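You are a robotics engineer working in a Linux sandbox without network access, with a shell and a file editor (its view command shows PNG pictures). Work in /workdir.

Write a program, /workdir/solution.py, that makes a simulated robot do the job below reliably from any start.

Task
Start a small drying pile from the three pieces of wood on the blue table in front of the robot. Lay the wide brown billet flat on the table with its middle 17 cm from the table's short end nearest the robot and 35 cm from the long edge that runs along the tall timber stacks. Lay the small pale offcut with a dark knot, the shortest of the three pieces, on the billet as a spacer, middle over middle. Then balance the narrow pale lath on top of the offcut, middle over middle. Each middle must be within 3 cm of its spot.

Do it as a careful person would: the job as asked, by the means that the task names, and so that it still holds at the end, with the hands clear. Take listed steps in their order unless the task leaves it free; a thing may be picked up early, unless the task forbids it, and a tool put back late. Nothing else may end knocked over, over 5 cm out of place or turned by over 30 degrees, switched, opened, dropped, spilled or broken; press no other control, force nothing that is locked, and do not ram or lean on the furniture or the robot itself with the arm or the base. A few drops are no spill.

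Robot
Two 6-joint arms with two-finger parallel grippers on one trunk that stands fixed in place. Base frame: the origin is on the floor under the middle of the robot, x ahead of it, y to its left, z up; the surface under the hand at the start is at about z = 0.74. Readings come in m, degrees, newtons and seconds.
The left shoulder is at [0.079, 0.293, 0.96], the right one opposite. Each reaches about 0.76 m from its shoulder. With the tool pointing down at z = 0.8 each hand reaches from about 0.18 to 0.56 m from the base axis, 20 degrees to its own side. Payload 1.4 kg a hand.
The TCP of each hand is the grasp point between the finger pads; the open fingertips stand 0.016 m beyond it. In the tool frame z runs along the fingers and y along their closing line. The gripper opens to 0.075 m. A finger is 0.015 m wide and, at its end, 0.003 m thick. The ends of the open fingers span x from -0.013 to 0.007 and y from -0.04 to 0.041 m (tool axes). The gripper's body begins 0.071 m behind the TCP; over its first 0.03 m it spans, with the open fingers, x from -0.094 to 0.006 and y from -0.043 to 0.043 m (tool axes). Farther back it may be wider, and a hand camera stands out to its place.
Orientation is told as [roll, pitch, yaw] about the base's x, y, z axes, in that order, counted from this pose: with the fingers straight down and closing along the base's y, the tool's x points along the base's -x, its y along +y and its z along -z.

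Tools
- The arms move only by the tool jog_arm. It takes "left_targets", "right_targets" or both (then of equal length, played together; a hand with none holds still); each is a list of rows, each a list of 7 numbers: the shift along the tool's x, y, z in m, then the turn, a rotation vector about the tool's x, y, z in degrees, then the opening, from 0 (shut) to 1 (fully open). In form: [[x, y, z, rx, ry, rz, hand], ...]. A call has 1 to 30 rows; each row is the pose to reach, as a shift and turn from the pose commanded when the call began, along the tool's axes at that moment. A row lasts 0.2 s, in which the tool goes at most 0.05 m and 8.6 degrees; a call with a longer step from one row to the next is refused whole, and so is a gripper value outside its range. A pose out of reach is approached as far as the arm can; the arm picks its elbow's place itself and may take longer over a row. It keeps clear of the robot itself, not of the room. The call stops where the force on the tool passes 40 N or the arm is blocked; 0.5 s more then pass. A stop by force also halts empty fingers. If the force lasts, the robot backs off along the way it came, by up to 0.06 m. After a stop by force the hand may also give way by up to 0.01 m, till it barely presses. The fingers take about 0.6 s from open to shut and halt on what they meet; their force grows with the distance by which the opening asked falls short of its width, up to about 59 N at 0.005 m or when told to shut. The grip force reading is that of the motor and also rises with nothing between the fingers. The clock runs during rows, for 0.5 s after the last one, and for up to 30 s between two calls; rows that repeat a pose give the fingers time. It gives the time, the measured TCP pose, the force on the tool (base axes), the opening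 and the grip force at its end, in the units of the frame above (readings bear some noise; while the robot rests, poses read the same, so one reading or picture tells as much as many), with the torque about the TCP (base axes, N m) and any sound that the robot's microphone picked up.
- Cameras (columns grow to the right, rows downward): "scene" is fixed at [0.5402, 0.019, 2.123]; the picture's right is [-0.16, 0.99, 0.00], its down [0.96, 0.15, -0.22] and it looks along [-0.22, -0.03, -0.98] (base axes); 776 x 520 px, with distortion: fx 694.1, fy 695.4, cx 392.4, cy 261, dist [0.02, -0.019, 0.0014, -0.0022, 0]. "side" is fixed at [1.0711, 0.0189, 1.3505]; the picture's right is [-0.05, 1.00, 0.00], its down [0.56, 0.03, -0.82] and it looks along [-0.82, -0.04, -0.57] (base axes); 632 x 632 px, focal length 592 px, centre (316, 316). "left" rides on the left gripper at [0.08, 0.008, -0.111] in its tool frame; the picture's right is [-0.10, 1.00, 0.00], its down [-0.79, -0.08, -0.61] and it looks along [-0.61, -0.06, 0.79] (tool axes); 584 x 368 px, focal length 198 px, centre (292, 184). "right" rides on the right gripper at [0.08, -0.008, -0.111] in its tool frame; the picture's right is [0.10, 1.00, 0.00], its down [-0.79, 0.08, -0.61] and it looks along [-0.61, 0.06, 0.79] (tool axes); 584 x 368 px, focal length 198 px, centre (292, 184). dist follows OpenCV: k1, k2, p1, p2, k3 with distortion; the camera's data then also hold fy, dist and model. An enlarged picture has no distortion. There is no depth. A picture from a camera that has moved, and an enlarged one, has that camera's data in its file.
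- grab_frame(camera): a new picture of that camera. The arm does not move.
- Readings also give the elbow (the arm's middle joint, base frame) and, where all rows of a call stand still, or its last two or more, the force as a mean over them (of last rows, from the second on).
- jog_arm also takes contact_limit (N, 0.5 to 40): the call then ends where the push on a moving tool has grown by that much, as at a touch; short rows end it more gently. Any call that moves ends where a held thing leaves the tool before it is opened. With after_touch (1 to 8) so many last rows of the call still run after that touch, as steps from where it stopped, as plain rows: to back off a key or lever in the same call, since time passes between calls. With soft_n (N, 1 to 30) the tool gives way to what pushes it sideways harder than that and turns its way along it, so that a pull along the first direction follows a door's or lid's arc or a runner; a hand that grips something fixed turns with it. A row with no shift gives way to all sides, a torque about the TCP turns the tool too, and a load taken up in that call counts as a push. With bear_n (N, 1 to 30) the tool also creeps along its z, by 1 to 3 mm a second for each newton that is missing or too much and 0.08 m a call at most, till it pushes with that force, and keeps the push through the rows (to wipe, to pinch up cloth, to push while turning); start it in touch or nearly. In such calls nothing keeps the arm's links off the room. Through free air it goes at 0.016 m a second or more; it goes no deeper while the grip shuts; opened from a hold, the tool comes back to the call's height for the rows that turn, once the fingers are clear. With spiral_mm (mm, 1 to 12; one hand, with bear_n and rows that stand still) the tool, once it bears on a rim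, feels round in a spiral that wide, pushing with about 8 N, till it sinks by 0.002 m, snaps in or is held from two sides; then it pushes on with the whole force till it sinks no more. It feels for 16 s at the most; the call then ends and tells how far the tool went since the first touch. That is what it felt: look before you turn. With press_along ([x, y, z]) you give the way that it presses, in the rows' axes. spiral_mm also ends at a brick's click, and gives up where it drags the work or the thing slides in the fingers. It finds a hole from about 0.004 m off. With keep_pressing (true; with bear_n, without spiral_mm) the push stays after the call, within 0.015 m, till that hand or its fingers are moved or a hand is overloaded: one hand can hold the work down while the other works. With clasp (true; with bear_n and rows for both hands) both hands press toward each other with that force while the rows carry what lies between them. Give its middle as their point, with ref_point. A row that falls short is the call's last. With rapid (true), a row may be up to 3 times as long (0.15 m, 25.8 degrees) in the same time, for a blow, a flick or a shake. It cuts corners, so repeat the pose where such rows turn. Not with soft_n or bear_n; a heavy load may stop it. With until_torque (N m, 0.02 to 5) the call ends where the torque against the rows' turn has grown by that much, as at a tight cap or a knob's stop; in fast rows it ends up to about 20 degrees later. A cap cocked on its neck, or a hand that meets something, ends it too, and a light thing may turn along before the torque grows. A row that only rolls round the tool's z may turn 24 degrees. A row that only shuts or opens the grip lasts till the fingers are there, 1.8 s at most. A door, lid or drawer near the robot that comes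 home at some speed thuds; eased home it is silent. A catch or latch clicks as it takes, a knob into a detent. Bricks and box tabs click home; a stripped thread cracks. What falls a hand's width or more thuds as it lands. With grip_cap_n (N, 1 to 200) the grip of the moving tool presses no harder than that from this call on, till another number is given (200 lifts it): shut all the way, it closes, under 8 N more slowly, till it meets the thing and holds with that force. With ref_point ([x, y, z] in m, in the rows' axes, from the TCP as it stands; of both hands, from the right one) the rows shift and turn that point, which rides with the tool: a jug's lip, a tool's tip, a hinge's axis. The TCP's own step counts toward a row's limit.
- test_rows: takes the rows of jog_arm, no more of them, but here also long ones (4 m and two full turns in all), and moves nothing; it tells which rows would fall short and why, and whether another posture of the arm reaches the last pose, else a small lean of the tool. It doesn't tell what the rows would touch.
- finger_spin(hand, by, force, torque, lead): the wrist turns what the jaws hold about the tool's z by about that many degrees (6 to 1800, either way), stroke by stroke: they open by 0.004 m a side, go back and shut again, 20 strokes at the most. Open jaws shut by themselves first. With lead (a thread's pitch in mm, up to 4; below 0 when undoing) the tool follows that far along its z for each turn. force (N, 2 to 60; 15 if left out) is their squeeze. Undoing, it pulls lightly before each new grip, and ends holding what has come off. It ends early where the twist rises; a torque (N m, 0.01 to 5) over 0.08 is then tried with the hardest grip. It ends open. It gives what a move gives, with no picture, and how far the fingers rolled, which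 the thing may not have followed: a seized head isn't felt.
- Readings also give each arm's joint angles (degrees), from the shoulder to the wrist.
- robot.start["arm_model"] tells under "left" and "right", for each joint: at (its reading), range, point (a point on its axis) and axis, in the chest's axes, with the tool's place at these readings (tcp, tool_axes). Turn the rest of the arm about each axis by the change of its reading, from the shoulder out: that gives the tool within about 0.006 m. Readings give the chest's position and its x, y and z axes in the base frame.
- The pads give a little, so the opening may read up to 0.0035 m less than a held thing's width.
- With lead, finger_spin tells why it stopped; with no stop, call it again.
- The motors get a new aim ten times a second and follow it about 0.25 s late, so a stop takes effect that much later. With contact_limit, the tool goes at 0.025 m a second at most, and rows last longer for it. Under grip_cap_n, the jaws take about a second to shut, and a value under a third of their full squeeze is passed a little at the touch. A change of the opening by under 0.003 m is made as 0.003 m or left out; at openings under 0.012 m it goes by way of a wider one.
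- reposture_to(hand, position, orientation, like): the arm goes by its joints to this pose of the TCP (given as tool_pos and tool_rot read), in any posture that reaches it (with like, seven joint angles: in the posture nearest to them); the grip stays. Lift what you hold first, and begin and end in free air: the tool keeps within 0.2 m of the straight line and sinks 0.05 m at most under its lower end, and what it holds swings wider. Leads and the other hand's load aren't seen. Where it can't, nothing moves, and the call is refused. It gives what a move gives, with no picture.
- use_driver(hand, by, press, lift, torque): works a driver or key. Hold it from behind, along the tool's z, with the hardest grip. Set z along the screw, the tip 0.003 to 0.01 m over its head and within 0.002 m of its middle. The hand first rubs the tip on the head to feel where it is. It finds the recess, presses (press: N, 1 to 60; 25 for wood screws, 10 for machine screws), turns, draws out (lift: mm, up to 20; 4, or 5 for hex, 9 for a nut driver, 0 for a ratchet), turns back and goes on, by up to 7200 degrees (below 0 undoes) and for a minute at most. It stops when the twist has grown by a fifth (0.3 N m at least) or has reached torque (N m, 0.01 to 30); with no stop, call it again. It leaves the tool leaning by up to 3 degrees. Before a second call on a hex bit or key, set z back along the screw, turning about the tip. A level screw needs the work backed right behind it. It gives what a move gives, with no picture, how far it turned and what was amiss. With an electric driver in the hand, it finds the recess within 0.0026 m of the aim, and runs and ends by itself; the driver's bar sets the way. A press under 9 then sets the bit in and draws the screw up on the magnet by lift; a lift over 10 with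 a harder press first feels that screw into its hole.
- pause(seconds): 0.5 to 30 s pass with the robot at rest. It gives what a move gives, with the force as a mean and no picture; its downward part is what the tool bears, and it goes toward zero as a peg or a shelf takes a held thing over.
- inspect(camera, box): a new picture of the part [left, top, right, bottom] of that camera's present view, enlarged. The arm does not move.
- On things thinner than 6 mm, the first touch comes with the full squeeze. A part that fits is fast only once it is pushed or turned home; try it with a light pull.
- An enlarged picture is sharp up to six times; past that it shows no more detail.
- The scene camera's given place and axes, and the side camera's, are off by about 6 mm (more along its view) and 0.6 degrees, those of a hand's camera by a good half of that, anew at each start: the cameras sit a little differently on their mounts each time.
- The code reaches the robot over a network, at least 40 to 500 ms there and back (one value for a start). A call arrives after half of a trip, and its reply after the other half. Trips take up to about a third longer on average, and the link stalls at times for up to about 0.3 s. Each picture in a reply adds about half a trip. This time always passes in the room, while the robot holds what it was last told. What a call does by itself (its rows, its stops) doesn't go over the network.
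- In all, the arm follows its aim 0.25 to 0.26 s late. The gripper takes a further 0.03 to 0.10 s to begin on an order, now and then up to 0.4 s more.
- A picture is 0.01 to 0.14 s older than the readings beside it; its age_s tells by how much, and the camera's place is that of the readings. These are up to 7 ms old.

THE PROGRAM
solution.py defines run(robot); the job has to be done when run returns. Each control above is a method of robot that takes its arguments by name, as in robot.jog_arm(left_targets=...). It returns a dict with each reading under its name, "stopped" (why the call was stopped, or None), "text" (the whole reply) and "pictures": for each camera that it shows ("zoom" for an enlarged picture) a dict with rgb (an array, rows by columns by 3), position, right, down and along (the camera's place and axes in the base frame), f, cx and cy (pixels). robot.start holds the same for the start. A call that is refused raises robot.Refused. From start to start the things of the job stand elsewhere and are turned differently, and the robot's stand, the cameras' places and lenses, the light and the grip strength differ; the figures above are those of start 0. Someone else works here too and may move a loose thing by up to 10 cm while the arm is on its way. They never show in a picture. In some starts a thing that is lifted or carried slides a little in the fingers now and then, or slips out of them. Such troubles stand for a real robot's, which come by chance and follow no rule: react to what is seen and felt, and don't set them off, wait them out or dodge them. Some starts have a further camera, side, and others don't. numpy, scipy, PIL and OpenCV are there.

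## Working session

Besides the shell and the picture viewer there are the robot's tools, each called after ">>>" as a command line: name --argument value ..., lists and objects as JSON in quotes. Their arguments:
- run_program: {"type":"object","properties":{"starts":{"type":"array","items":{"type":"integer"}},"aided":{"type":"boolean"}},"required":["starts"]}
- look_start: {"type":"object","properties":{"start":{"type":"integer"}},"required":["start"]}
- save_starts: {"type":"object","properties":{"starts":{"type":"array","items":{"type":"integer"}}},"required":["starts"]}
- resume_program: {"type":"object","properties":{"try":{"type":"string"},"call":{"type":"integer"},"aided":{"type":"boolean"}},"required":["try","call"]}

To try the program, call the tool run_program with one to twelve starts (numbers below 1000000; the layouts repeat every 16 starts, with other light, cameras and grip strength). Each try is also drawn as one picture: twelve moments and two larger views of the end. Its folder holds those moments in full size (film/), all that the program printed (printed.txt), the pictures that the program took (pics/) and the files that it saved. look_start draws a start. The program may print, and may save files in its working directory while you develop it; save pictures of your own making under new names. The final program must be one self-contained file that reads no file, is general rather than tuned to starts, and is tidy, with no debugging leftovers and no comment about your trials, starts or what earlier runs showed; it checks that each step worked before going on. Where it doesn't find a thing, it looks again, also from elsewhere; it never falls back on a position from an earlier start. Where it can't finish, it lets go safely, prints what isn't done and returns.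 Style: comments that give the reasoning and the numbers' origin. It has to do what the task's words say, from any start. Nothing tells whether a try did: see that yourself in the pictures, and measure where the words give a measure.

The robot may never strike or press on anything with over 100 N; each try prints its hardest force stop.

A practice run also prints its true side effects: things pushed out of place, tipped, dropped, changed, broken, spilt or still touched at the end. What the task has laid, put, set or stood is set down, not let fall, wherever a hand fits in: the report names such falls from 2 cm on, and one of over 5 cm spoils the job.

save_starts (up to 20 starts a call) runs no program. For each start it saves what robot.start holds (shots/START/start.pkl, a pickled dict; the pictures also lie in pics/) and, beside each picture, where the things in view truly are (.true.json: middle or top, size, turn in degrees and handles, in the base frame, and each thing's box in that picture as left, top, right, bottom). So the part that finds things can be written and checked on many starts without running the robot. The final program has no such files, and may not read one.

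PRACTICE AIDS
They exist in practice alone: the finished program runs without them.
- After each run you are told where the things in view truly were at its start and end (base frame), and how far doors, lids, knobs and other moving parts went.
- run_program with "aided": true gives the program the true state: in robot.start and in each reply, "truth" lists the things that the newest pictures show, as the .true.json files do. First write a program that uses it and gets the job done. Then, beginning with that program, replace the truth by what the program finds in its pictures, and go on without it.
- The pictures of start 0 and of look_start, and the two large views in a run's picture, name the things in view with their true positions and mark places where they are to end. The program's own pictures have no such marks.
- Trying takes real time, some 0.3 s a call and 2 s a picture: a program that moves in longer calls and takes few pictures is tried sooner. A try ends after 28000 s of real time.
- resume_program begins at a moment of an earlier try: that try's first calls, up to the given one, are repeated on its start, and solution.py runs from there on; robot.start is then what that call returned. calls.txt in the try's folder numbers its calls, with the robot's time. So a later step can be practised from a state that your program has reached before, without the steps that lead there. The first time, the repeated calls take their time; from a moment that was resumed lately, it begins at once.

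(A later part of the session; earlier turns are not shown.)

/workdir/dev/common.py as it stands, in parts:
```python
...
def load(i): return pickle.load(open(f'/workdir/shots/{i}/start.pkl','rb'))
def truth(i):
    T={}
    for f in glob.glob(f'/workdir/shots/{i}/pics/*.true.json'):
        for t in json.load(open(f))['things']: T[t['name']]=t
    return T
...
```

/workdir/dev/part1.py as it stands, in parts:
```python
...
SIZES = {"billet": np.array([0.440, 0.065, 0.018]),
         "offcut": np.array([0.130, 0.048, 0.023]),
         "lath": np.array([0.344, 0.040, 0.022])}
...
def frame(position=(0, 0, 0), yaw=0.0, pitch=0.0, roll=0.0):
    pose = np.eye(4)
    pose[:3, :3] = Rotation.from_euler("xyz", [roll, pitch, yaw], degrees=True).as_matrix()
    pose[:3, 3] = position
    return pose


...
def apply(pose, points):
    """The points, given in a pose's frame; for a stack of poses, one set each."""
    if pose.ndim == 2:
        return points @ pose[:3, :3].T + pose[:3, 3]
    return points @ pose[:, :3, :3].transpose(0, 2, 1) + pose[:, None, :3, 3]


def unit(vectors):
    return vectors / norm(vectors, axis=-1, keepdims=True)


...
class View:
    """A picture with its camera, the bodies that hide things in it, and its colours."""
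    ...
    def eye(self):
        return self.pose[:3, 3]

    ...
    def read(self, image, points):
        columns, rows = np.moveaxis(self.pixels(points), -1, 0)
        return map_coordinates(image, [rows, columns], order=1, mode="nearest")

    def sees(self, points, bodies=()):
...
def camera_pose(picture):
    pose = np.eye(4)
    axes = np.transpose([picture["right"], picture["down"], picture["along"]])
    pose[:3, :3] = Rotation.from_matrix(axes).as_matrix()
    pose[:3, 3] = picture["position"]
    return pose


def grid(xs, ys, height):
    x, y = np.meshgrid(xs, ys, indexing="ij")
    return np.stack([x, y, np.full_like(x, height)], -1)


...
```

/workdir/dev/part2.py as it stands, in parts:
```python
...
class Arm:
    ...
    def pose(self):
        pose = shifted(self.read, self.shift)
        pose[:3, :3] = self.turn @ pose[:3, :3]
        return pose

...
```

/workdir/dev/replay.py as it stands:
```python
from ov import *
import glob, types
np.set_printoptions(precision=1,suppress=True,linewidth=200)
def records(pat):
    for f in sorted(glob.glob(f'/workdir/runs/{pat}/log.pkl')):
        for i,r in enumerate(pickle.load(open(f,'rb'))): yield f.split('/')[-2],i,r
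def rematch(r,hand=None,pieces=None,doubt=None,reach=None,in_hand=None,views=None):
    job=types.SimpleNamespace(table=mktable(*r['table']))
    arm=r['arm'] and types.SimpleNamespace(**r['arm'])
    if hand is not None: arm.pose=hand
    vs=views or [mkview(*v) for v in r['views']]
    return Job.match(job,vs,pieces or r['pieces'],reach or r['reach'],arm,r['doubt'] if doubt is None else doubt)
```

>>> save_starts --starts '[30100,30101,30102,30103,30104,30105,30106,30107,30108,30109,30110,30111,30112,30113,30114,30115,30116,30117,30118,30119]'

```text
shots/30100: start.pkl, pics/000_scene.true.json, pics/000_right.true.json, pics/000_left.true.json, pics/000_side.true.json
shots/30101: start.pkl, pics/000_scene.true.json, pics/000_right.true.json, pics/000_left.true.json, pics/000_side.true.json
shots/30102: start.pkl, pics/000_scene.true.json, pics/000_right.true.json, pics/000_left.true.json, pics/000_side.true.json
shots/30103: start.pkl, pics/000_scene.true.json, pics/000_right.true.json, pics/000_left.true.json, pics/000_side.true.json
shots/30104: start.pkl, pics/000_scene.true.json, pics/000_right.true.json, pics/000_left.true.json, pics/000_side.true.json
shots/30105: start.pkl, pics/000_scene.true.json, pics/000_right.true.json, pics/000_left.true.json, pics/000_side.true.json
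shots/30106: start.pkl, pics/000_scene.true.json, pics/000_right.true.json, pics/000_left.true.json, pics/000_side.true.json
shots/30107: start.pkl, pics/000_scene.true.json, pics/000_right.true.json, pics/000_left.true.json, pics/000_side.true.json
shots/30108: start.pkl, pics/000_scene.true.json, pics/000_right.true.json, pics/000_left.true.json, pics/000_side.true.json
shots/30109: start.pkl, pics/000_scene.true.json, pics/000_right.true.json, pics/000_left.true.json, pics/000_side.true.json
shots/30110: start.pkl, pics/000_scene.true.json, pics/000_right.true.json, pics/000_left.true.json, pics/000_side.true.json
shots/30111: start.pkl, pics/000_scene.true.json, pics/000_right.true.json, pics/000_left.true.json, pics/000_side.true.json
shots/30112: start.pkl, pics/000_scene.true.json, pics/000_right.true.json, pics/000_left.true.json, pics/000_side.true.json
shots/30113: start.pkl, pics/000_scene.true.json, pics/000_right.true.json, pics/000_left.true.json, pics/000_side.true.json
shots/30114: start.pkl, pics/000_scene.true.json, pics/000_right.true.json, pics/000_left.true.json, pics/000_side.true.json
shots/30115: start.pkl, pics/000_scene.true.json, pics/000_right.true.json, pics/000_left.true.json, pics/000_side.true.json
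shots/30116: start.pkl, pics/000_scene.true.json, pics/000_right.true.json, pics/000_left.true.json, pics/000_side.true.json
shots/30117: start.pkl, pics/000_scene.true.json, pics/000_right.true.json, pics/000_left.true.json, pics/000_side.true.json
shots/30118: start.pkl, pics/000_scene.true.json, pics/000_right.true.json, pics/000_left.true.json, pics/000_side.true.json
shots/30119: start.pkl, pics/000_scene.true.json, pics/000_right.true.json, pics/000_left.true.json, pics/000_side.true.json
```

```bash
cd /workdir/dev; export OMP_NUM_THREADS=1 OPENBLAS_NUM_THREADS=1; cat > t_ext.py <<'E'
from replay import *
L=pickle.load(open('/workdir/runs/024_start17014/log.pkl','rb')); pic,pose,screens=L[1]['views'][0]
bodies=[np.c_[b[:,:3]@pose[:3,:3].T, b[:,3]-(b[:,:3]@pose[:3,:3].T)@pose[:3,3]] for b in screens]
NM={'wide wooden billet':'billet','wooden offcut':'offcut','short pale lath':'lath'}
rows={}
for k in range(30000,30120):
    S=load(k); T=truth(k%16); p=S['pictures']['scene']; v=View(p,camera_pose(p)); g=np.array(T['far table top']['top']); vis={}
    for n,m in NM.items():
        pts=apply(frame(T[n]['centre'],90 if m=='billet' else 0),grid(np.linspace(-.5,.5,20),np.linspace(-.5,.5,3),.5).reshape(-1,3)*SIZES[m])
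        vis[m]=v.sees(pts,bodies).mean()
    c=g-(.17,.35,0); t=np.arange(0,.8,.01)[:,None]
    right=(v.sees(c+t*(1,0,0),bodies)&v.sees(c+t*(1,0,0)-(0,.035,0),bodies)).sum()
    left=(v.sees(c+t*(1,0,0)+(0,.68,0),bodies)&v.sees(c+t*(1,0,0)+(0,.715,0),bodies)).sum()
    blue=v.warmth<-0.45; tab=apply(frame(c),grid(np.arange(.1,.7,.01),np.arange(.05,.63,.01),0)); ok=v.sees(tab)
    w=v.read(v.warmth,tab)[ok]; b=v.read(v.rgb[...,2],tab)[ok]; m=w<-0.3
    hands=[S['pictures'][s]['rgb'].astype(float) for s in ('left','right')]
    rows[k]=dict(lath=vis['lath'],billet=vis['billet'],offcut=vis['offcut'],right=right,left=left,warm=np.median(w[m]),nwarm=-np.median(w[m]),bright=np.median(b[m]),nbright=-np.median(b[m]),
      elev=unit(v.eye-g)[2],f=p['f']/norm(v.eye-g),hand=min(h.mean() for h in hands),nhand=-max(h.mean() for h in hands),
      glare=-max((View(S['pictures'][s],np.eye(4)).rgb.min(-1)>235).mean() for s in ('left','right')),sglare=-(v.read(v.wood,tab)[ok]>1.2).mean())
for key in rows[30000]:
    o=sorted(rows,key=lambda k:rows[k][key]); print(key,'median %.2f'%rows[o[60]][key],[(k,k%16,round(float(rows[k][key]),2)) for k in o[:4]])
E
python3 t_ext.py
```

```text
lath median 1.00 [(30038, 6, 0.45), (30092, 12, 0.65), (30012, 12, 0.75), (30028, 12, 0.75)]
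billet median 1.00 [(30038, 6, 0.75), (30062, 14, 0.98), (30092, 12, 0.98), (30000, 0, 1.0)]
offcut median 1.00 [(30000, 0, 1.0), (30001, 1, 1.0), (30002, 2, 1.0), (30003, 3, 1.0)]
right median 60.00 [(30038, 6, 18.0), (30001, 1, 24.0), (30089, 9, 26.0), (30082, 2, 28.0)]
left median 57.00 [(30066, 2, 17.0), (30051, 3, 21.0), (30083, 3, 21.0), (30067, 3, 23.0)]
warm median -0.94 [(30053, 5, -1.08), (30090, 10, -1.04), (30084, 4, -1.04), (30058, 10, -1.02)]
nwarm median 0.95 [(30036, 4, 0.82), (30007, 7, 0.83), (30040, 8, 0.85), (30059, 11, 0.86)]
bright median 215.88 [(30037, 5, 175.33), (30024, 8, 185.2), (30066, 2, 185.24), (30041, 9, 187.07)]
nbright median -215.35 [(30011, 11, -254.21), (30007, 7, -253.52), (30064, 0, -253.47), (30048, 0, -253.45)]
elev median 0.97 [(30072, 8, 0.92), (30097, 1, 0.93), (30049, 1, 0.94), (30033, 1, 0.94)]
f median 504.43 [(30032, 0, 412.84), (30037, 5, 421.34), (30090, 10, 423.07), (30091, 11, 430.56)]
hand median 108.96 [(30004, 4, 69.03), (30087, 7, 82.87), (30003, 3, 89.33), (30073, 9, 90.61)]
nhand median -121.85 [(30056, 8, -150.33), (30114, 2, -150.23), (30117, 5, -148.01), (30052, 4, -147.32)]
glare median -0.01 [(30114, 2, -0.05), (30056, 8, -0.04), (30117, 5, -0.04), (30049, 1, -0.04)]
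sglare median -0.08 [(30085, 5, -0.19), (30020, 4, -0.18), (30001, 1, -0.18), (30088, 8, -0.18)]
```

>>> run_program --starts '[30038,30092,30001,30089,30066,30051,30053,30036,30007,30037,30011,30072]' --aided true

```text
start 30038: the program ran to its end; ended at 206 s after 154 calls; force stops 0; side effects: none; picture: runs/032_start30038/film.png
truly, at the start (base frame, m): wide wooden billet middle [0.248, -0.122, 0.749], turned 180.0 degrees; far table top top [0.37, -0.13, 0.74], turned 90.0 degrees; wooden offcut middle [0.313, 0.162, 0.751], turned 90.0 degrees; short pale lath middle [0.437, -0.423, 0.751], turned 90.0 degrees
truly, at the end (base frame, m): wide wooden billet middle [0.369, -0.124, 0.749], turned 179.0 degrees; far table top top [0.37, -0.13, 0.74], turned 90.0 degrees; wooden offcut middle [0.367, -0.126, 0.77], turned -76.0 degrees; short pale lath middle [0.366, -0.123, 0.792], turned 180.0 degrees
carry billet right 0 0 0; carry offcut left 0 0 10; carry lath right 0 0 0; The pile stands.
clock 205.4

start 30092: the program ran to its end; ended at 221 s after 180 calls; force stops 0; side effects: none; picture: runs/032_start30092/film.png
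truly, at the start (base frame, m): wide wooden billet middle [0.261, -0.041, 0.749], turned 180.0 degrees; far table top top [0.37, -0.08, 0.74], turned 90.0 degrees; wooden offcut middle [0.294, 0.219, 0.751], turned 90.0 degrees; short pale lath middle [0.444, -0.393, 0.751], turned 90.0 degrees
truly, at the end (base frame, m): wide wooden billet middle [0.378, -0.075, 0.749], turned -180.0 degrees; far table top top [0.37, -0.08, 0.74], turned 90.0 degrees; wooden offcut middle [0.378, -0.073, 0.77], turned 120.0 degrees; short pale lath middle [0.382, -0.076, 0.792], turned 180.0 degrees
Setback: not where it should be: billet.
Setback: cannot find the table's edges.
carry billet right 0 0 0; carry offcut left 0 0 0; carry lath right 0 0 0; The pile stands.
clock 221.2

start 30001: the program ran to its end; ended at 211 s after 151 calls; force stops 0; side effects: none; picture: runs/032_start30001/film.png
truly, at the start (base frame, m): wide wooden billet middle [0.311, 0.023, 0.749], turned 180.0 degrees; far table top top [0.32, -0.08, 0.74], turned 90.0 degrees; wooden offcut middle [0.464, 0.176, 0.751], turned 90.0 degrees; short pale lath middle [0.456, -0.27, 0.751], turned 90.0 degrees
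truly, at the end (base frame, m): wide wooden billet middle [0.322, -0.078, 0.749], turned 145.0 degrees; far table top top [0.32, -0.08, 0.74], turned 90.0 degrees; wooden offcut middle [0.322, -0.08, 0.77], turned 55.0 degrees; short pale lath middle [0.322, -0.079, 0.792], turned 144.0 degrees
carry billet right 0 0 0; carry offcut left 0 0 -10; carry lath right 0 0 0; The pile stands.
clock 210.3

start 30089: the program ran to its end; ended at 223 s after 162 calls; force stops 0; side effects: none; picture: runs/032_start30089/film.png
truly, at the start (base frame, m): wide wooden billet middle [0.186, -0.086, 0.749], turned 180.0 degrees; far table top top [0.32, -0.08, 0.74], turned 90.0 degrees; wooden offcut middle [0.332, 0.193, 0.751], turned 90.0 degrees; short pale lath middle [0.346, -0.366, 0.751], turned 90.0 degrees
truly, at the end (base frame, m): wide wooden billet middle [0.322, -0.077, 0.749], turned -159.0 degrees; far table top top [0.32, -0.08, 0.74], turned 90.0 degrees; wooden offcut middle [0.322, -0.075, 0.77], turned 109.0 degrees; short pale lath middle [0.324, -0.075, 0.792], turned -160.0 degrees
draw billet right draw 10; carry billet right 0 0 0; carry offcut left 0 0 0; carry lath right 0 0 0; The pile stands.
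clock 222.8

start 30066: the program ran to its end; ended at 177 s after 147 calls; force stops 0; side effects: none; picture: runs/032_start30066/film.png
truly, at the start (base frame, m): wide wooden billet middle [0.271, -0.037, 0.749], turned 180.0 degrees; far table top top [0.37, -0.03, 0.74], turned 90.0 degrees; wooden offcut middle [0.341, 0.233, 0.751], turned 90.0 degrees; short pale lath middle [0.429, -0.297, 0.751], turned 90.0 degrees
truly, at the end (base frame, m): wide wooden billet middle [0.372, -0.026, 0.749], turned 155.0 degrees; far table top top [0.37, -0.03, 0.74], turned 90.0 degrees; wooden offcut middle [0.372, -0.027, 0.77], turned 65.0 degrees; short pale lath middle [0.373, -0.024, 0.792], turned 155.0 degrees
carry billet left 0 180 0; carry offcut left 0 0 0; carry lath right 0 0 0; The pile stands.
clock 177.1

start 30051: the program ran to its end; ended at 276 s after 203 calls; force stops 0; side effects: none; picture: runs/032_start30051/film.png
truly, at the start (base frame, m): wide wooden billet middle [0.235, -0.136, 0.749], turned 180.0 degrees; far table top top [0.37, -0.13, 0.74], turned 90.0 degrees; wooden offcut middle [0.261, 0.174, 0.751], turned 90.0 degrees; short pale lath middle [0.467, -0.302, 0.751], turned 90.0 degrees
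truly, at the end (base frame, m): wide wooden billet middle [0.369, -0.134, 0.749], turned 179.0 degrees; far table top top [0.37, -0.13, 0.74], turned 90.0 degrees; wooden offcut middle [0.369, -0.138, 0.77], turned 150.0 degrees; short pale lath middle [0.369, -0.138, 0.792], turned -1.0 degrees
carry lath right 0 0 0; draw billet right draw 18; Setback: the fingertips have slid off the billet.
carry billet right 0 0 0; carry offcut left 0 0 18; carry lath right 0 180 0; The pile stands.
clock 276.1

start 30053: the program ran to its end; ended at 241 s after 200 calls; force stops 0; side effects: none; picture: runs/032_start30053/film.png
truly, at the start (base frame, m): wide wooden billet middle [0.368, -0.003, 0.749], turned 180.0 degrees; far table top top [0.42, -0.08, 0.74], turned 90.0 degrees; wooden offcut middle [0.478, 0.229, 0.751], turned 90.0 degrees; short pale lath middle [0.527, -0.365, 0.751], turned 90.0 degrees
truly, at the end (base frame, m): wide wooden billet middle [0.421, -0.075, 0.749], turned 180.0 degrees; far table top top [0.42, -0.08, 0.74], turned 90.0 degrees; wooden offcut middle [0.424, -0.077, 0.77], turned 89.0 degrees; short pale lath middle [0.425, -0.079, 0.792], turned 180.0 degrees
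carry billet right 0 0 0; carry offcut left 0 0 -25; Setback: not where it should be: offcut.
carry offcut left 0 0 -32; carry lath right 0 0 -10; The pile stands.
clock 241.1

start 30036: the program ran to its end; ended at 209 s after 155 calls; force stops 0; side effects: none; picture: runs/032_start30036/film.png
truly, at the start (base frame, m): wide wooden billet middle [0.357, 0.035, 0.749], turned -180.0 degrees; far table top top [0.42, -0.03, 0.74], turned 90.0 degrees; wooden offcut middle [0.471, 0.266, 0.751], turned 90.0 degrees; short pale lath middle [0.538, -0.29, 0.751], turned 90.0 degrees
truly, at the end (base frame, m): wide wooden billet middle [0.427, -0.016, 0.749], turned 180.0 degrees; far table top top [0.42, -0.03, 0.74], turned 90.0 degrees; wooden offcut middle [0.429, -0.02, 0.77], turned 89.0 degrees; short pale lath middle [0.433, -0.018, 0.792], turned 179.0 degrees
carry billet right 0 0 0; carry offcut left 0 0 -10; carry lath right 0 0 -10; The pile stands.
clock 208.2

start 30007: the program ran to its end; ended at 230 s after 146 calls; force stops 0; side effects: none; picture: runs/032_start30007/film.png
truly, at the start (base frame, m): wide wooden billet middle [0.268, -0.035, 0.749], turned 180.0 degrees; far table top top [0.37, -0.08, 0.74], turned 90.0 degrees; wooden offcut middle [0.347, 0.237, 0.751], turned 90.0 degrees; short pale lath middle [0.515, -0.356, 0.751], turned 90.0 degrees
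truly, at the end (base frame, m): wide wooden billet middle [0.374, -0.074, 0.749], turned 180.0 degrees; far table top top [0.37, -0.08, 0.74], turned 90.0 degrees; wooden offcut middle [0.376, -0.084, 0.77], turned 89.0 degrees; short pale lath middle [0.376, -0.081, 0.792], turned 179.0 degrees
carry billet right 0 0 0; carry offcut left 0 0 -10; carry lath right 0 0 -10; The pile stands.
clock 229.1

start 30037: the program ran to its end; ended at 241 s after 152 calls; force stops 0; side effects: none; picture: runs/032_start30037/film.png
truly, at the start (base frame, m): wide wooden billet middle [0.368, -0.003, 0.749], turned 180.0 degrees; far table top top [0.42, -0.08, 0.74], turned 90.0 degrees; wooden offcut middle [0.478, 0.229, 0.751], turned 90.0 degrees; short pale lath middle [0.527, -0.365, 0.751], turned 90.0 degrees
truly, at the end (base frame, m): wide wooden billet middle [0.42, -0.076, 0.749], turned -180.0 degrees; far table top top [0.42, -0.08, 0.74], turned 90.0 degrees; wooden offcut middle [0.423, -0.074, 0.77], turned 89.0 degrees; short pale lath middle [0.422, -0.074, 0.792], turned -180.0 degrees
carry billet right 0 0 0; carry offcut left 0 0 -25; carry lath right 0 0 -10; The pile stands.
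clock 240.3

start 30011: the program ran to its end; ended at 252 s after 170 calls; force stops 0; side effects: none; picture: runs/032_start30011/film.png
truly, at the start (base frame, m): wide wooden billet middle [0.241, 0.027, 0.749], turned 180.0 degrees; far table top top [0.37, -0.08, 0.74], turned 90.0 degrees; wooden offcut middle [0.456, 0.238, 0.751], turned 90.0 degrees; short pale lath middle [0.505, -0.358, 0.751], turned 90.0 degrees
truly, at the end (base frame, m): wide wooden billet middle [0.367, -0.077, 0.749], turned -180.0 degrees; far table top top [0.37, -0.08, 0.74], turned 90.0 degrees; wooden offcut middle [0.369, -0.081, 0.77], turned 90.0 degrees; short pale lath middle [0.368, -0.076, 0.792], turned -180.0 degrees
draw billet right draw 18; carry billet left 0 180 -10; Setback: the left arm cannot get there.
carry offcut left 0 0 -10; carry lath right 0 0 0; The pile stands.
clock 251.3

start 30072: the program ran to its end; ended at 239 s after 200 calls; force stops 0; side effects: none; picture: runs/032_start30072/film.png
truly, at the start (base frame, m): wide wooden billet middle [0.405, -0.008, 0.749], turned 180.0 degrees; far table top top [0.37, -0.08, 0.74], turned 90.0 degrees; wooden offcut middle [0.52, 0.179, 0.751], turned 90.0 degrees; short pale lath middle [0.69, -0.29, 0.751], turned 90.0 degrees
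truly, at the end (base frame, m): wide wooden billet middle [0.371, -0.075, 0.749], turned 180.0 degrees; far table top top [0.37, -0.08, 0.74], turned 90.0 degrees; wooden offcut middle [0.372, -0.079, 0.77], turned 89.0 degrees; short pale lath middle [0.369, -0.078, 0.792], turned 180.0 degrees
carry billet right 0 0 0; carry offcut left 0 0 -10; carry lath right -0.2 0 -25; carry lath right 0 0 0; The pile stands.
clock 238.9
```

```bash
cd /workdir; echo 30092; sed -n 1,22p runs/032_start30092/trace.txt | cut -c1-330 | grep -v jog | cut -c1-420; grep -n ASTRAY runs/032_start30092/trace.txt | sed 's/\(look#[0-9]*\).*ASTRAY/\1/'; echo 30053; grep -n -B6 -A1 '^!!' runs/032_start30053/trace.txt | cut -c1-400;  grep -n ASTRAY runs/032_start30053/trace.txt | sed 's/\(look#[0-9]*\).*ASTRAY/\1/'; echo 30011; grep -B12 -A1 '^!!' runs/032_start30011/trace.txt | cut -c1-330; echo 30051; grep -B6 -A3 '^!!' runs/032_start30051/trace.txt | cut -c1-230
```

```text
30092
look#0 
look#1 | b [247.3 -31.  749. ] [-0.  -0.  89.3] err [-13.7  10.    0. ] tilt 0 | o [282.  226.8 751.5] [ 0.  -0.   0.4] err [-12.    7.8   0.5] tilt 0 | l [ 422.  -383.1  751. ] [ 0.  -0.  -0.8] err [-22.    9.9   0. ] tilt 0 
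look#2 l dhand [-4.  14.1 -6.3] [ 2.4  0.4 -2.1] drift [-4.  14.1 -6.3] [ 2.4  0.4 -2.1] | b [247.2 -30.8 749. ] [-0.  -0.  89.3] err [-13.8  10.2   0. ] tilt 0 | o [282.8 227.5 751.5] [-0.  -0.   0.1] err [-11.2   8.5   0.5] tilt 0 | l [ 422.1 -383.4  751. ] [ 0.  -0.  -0.6] err [-21.9   9.6   0. ] tilt 0 
look#3 r dhand [-13.1  14.3  -0.3] [2.4 2.6 1.9] drift [-13.1  14.3  -0.3] [2.4 2.6 1.9] | b [247.5 -30.  749. ] [-0.  -0.  89.4] err [-13.5  11.    0. ] tilt 0 | o [282.5 227.8 751.5] [-0.  -0.   0.1] err [-11.5   8.8   0.5] tilt 0 | l [ 422.8 -383.8  751. ] [ 0.  -0.  -0.5] err [-21.2   9.2   0. ] tilt 0 ASTRAY [set(), {'bille
look#4 | b [247.3 -30.2 749. ] [ 0.  -0.  89.2] err [-13.7  10.8   0. ] tilt 0 | o [282.5 227.7 751.5] [-0.  -0.   0.1] err [-11.5   8.7   0.5] tilt 0 | l [ 422.1 -383.5  751. ] [ 0.  -0.  -0.6] err [-21.9   9.5   0. ] tilt 0 
look#5 l dhand [-5.2 -2.1 -4.2] [-0.3  0.4 -0.4] drift [ -9.2  12.1 -10.4] [ 2.   0.7 -2.5] | b [247.3 -30.9 749. ] [ 0.  -0.  89.1] err [-13.7  10.1   0. ] tilt 0 | o [281.9 228.  751.5] [ 0.  -0.  -0.3] err [-12.1   9.    0.5] tilt 0 | l [ 422.4 -383.4  751. ] [ 0.  -0.  -0.6] err [-21.6   9.6   0. ] tilt 0 
look#6 r dhand [-17.5  11.9  -4.7] [4.4 0.4 1.6] drift [-17.5  11.9  -4.7] [4.4 0.4 1.6] | b [247.3 -30.8 749. ] [ 0.  -0.  89.2] err [-13.7  10.2   0. ] tilt 0 | o [282.3 227.7 751.5] [ 0.  -0.  -0.3] err [-11.7   8.7   0.5] tilt 0 | l [ 424.8 -386.   751. ] [-0.   0.  -0.8] err [-19.2   7.    0. ] tilt 0 
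look#7 | b [247.3 -30.3 749. ] [ 0.   0.  89.2] err [-13.7  10.7  -0. ] tilt 0 | l [ 423.3 -383.5  751. ] [ 0.   0.  -0.6] err [-20.7   9.5  -0. ] tilt 0 | o [282.3 227.7 751.5] [ 0.  -0.  -0.3] err [-11.7   8.7   0.5] tilt 0 
look#8 l dhand [ 2.7  0.9 -0.4] [ 0.6 -0.6  0.2] drift [ -6.5  13.  -10.8] [ 2.7  0.1 -2.2] | b [247.2 -30.5 749. ] [ 0.   0.  89.2] err [-13.8  10.5   0. ] tilt 0 | l [ 422.8 -383.5  751. ] [ 0.   0.  -0.6] err [-21.2   9.5  -0. ] tilt 0 | o [282.3 227.6 751.5] [-0.  -0.  -0.4] err [-11.7   8.6   0.5] tilt 0 
9:look#3 [set(), {'billet'}]
30053
92-   jog 125.5 l 2 [ 1.5 -0.5  3.7] [ 0.1 -0.4 -0.   0. ]  -> [490.1 225.  769.2] [1.3, -27.9, -0.8] F [0.7, -0.6, 0.5] w 0.0473 54.0   
93-   jog 126.5 l 2 [5.2 1.2 1.8] [-0.2  0.6  0.1  0. ]  -> [489.9 225.5 768.3] [1.3, -28.0, -0.8] F [0.2, 0.8, 2.5] w 0.0473 53.8   
94-   jog 127.5 l 2 [5.  0.7 1.9] [-0.2  0.7  0.1  0. ]  -> [489.7 225.  767.8] [1.3, -28.0, -0.9] F [1.6, 0.2, 4.3] w 0.0473 53.7   
95-   jog 128.5 l 2 [-3.8  0.2 -7.1] [0. 0. 0. 0.]  -> [489.7 224.7 768.3] [1.3, -28.0, -0.9] F [3.8, 0.1, 0.0] w 0.0473 54.0   
96-  touch above 0.4 lateral [ 3.4 -1.6]
97-   jog 129.7 l 2 [0. 0. 0.] [0. 0. 0. 1.]  -> [486.9 225.4 766.7] [1.4, -27.6, -0.9] F [3.2, -1.1, 0.4] w 0.075 0.0   
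98:!! Setback('not where it should be: offcut')
99-   jog 131.5 l 6 [-16.2   0.8 -31. ] [0. 0. 0. 1.]  -> [479.9 226.9 794.9] [1.8, -26.1, -1.1] F [-0.4, -0.3, -3.6] w 0.075 0.0   
79:look#15 [{'offcut'}, set()]
30011
   jog 111.6 l 2 [ 2.1 -1.1  3.7] [0.3 0.4 0.1 0. ]  -> [367.  -87.3 771.1] [0.2, -10.0, -90.7] F [-5.9, 7.4, -1.1] w 0.0651 59.8   
   jog 112.8 l 2 [-2.2 -0.1  4.5] [-0.  -0.1  0.2  0. ]  -> [367.5 -90.2 768.1] [0.2, -10.1, -90.8] F [-4.7, 7.0, -2.3] w 0.0651 60.1   
   jog 114.0 l 2 [ 0.6 -0.6  4. ] [-0.1 -0.   0.1  0. ]  -> [368.2 -91.1 767.1] [0.3, -10.2, -90.8] F [-4.6, 6.2, -1.8] w 0.0651 60.0   
   jog 115.2 l 2 [ 1.5 -1.3  3.8] [0.  0.1 0.1 0. ]  -> [368.8 -92.4 766.5] [0.5, -10.5, -90.9] F [0.0, 0.0, -0.3] w 0.0651 60.0   
   jog 116.3 l 2 [ 2.8 -2.   3.5] [ 0.2  0.4 -0.   0. ]  -> [368.5 -92.5 766.4] [0.7, -10.7, -91.0] F [4.2, -4.9, 2.0] w 0.0651 60.1   
   jog 117.6 l 2 [ 2.9 -1.7  3.5] [ 0.4  0.6 -0.1  0. ]  -> [368.3 -92.4 766.2] [0.9, -10.9, -91.0] F [5.1, -5.6, 2.8] w 0.0651 60.3   
   jog 118.8 l 2 [ 2.8 -1.5  3.5] [ 0.6  0.8 -0.1  0. ]  -> [368.2 -92.1 765.7] [0.8, -10.8, -91.0] F [-0.3, 1.8, 2.6] w 0.0651 60.0   
   jog 120.0 l 2 [ 2.5 -1.4  3.6] [ 0.5  0.7 -0.1  0. ]  -> [367.8 -92.1 765.4] [0.7, -10.6, -91.0] F [-2.7, 4.3, 3.2] w 0.0651 60.0   
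   jog 121.1 l 2 [-1.5  0.1 -7.9] [-0. -0.  0.  0.]  -> [367.5 -92.1 766. ] [0.6, -10.6, -91.0] F [-4.8, 6.3, 1.4] w 0.0651 60.3   
  touch above 1.4 lateral [ 0.6 -1.8]
   jog 123.8 l 2 [0. 0. 0.] [0. 0. 0. 1.]  -> [368.8 -92.3 766.4] [0.7, -10.8, -90.9] F [0.0, -0.3, -0.1] w 0.075 0.0  ["SHORT row 1 (row 1: the arm can't take that pose from this posture; short by 0.0 m and 3.0 degrees)"] 
   jog 124.8 l 1 [ 2.9 -0.4 -9.5] [0. 0. 0. 1.]  -> [363.4 -82.  761.2] [0.8, -10.8, -90.9] F [6.6, -8.0, -1.5] w 0.075 0.0   
!! Setback('the left arm cannot get there')
   jog 126.8 l 6 [ -6.6   0.5 -34.4] [-0. -0. -0.  1.]  -> [359.1 -75.6 790. ] [0.0, -9.6, -90.8] F [0.0, 0.8, -2.6] w 0.075 0.2   
30051
   jog 103.1 r 2 [-2.3 -0.3  3.5] [-0.  -0.1 -0.1  0. ]  -> [ 240.8 -130.1  776.8] [5.6, 17.5, 4.6] F [-0.6, 0.1, 3.1] w 0.0 40.0   
   jog 104.2 r 2 [-2.7  0.2  3.4] [-0.1 -0.4 -0.1  0. ]  -> [ 241.1 -130.3  776.5] [5.6, 17.4, 4.6] F [-1.2, -0.3, 4.5] w 0.0 40.1   
   jog 105.3 r 2 [ 2.4  0.7 -7.6] [-0. -0. -0.  0.]  -> [ 241.1 -130.3  777.1] [5.6, 17.5, 4.6] F [0.2, 0.6, -0.4] w 0.0 40.5   
  touch above -0.9 lateral [-1.2 -0.9]
   jog 109.6 r 18 [-75.9   0.3 -25.3] [0. 0. 0. 0.] ['bear_n', 'press_along'] -> [ 288.8 -129.   773.3] [4.6, 26.0, 3.9] F [-6.4, -2.5, 9.9] w 0.0 40.3   
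   jog 112.8 r 12 [-30.6   0.1 -10.2] [0. 0. 0. 0.] ['bear_n', 'press_along'] -> [ 323.  -124.4  755.4] [4.4, 25.2, 4.1] F [-8.5, -1.7, 6.3] w 0.0 40.3   
!! Setback('the fingertips have slid off the billet')
   jog 114.8 r 6 [ 14.9   2.4 -31.6] [-0.  0. -0.  0.]  -> [ 346.6 -119.2  765.2] [5.9, 18.4, 4.7] F [4.1, 2.7, -1.7] w 0.0 40.6   
   jog 118.5 r 15 [ 166.  -371.4 -159.2] [  5.2 -18.8 -30.    1. ]  -> [ 258.6 -514.9  932.2] [3.0, -4.4, 33.1] F [-1.8, 2.0, 0.2] w 0.075 0.1   
look#14 | b [ 230.3 -144.3  749. ] [ 0.  -0.  89.8] err [-29.7 -10.3   0. ] tilt 0 | l [ 528.9 -281.7  751. ] [  0.   -0.  -89.4] err [ -1.1 -11.7   0. ] tilt 0 | o [258.3 165.7 751.5] [-0.  0. -0.] err [-2.7 -8.3  0.5] tilt 0 AST
```

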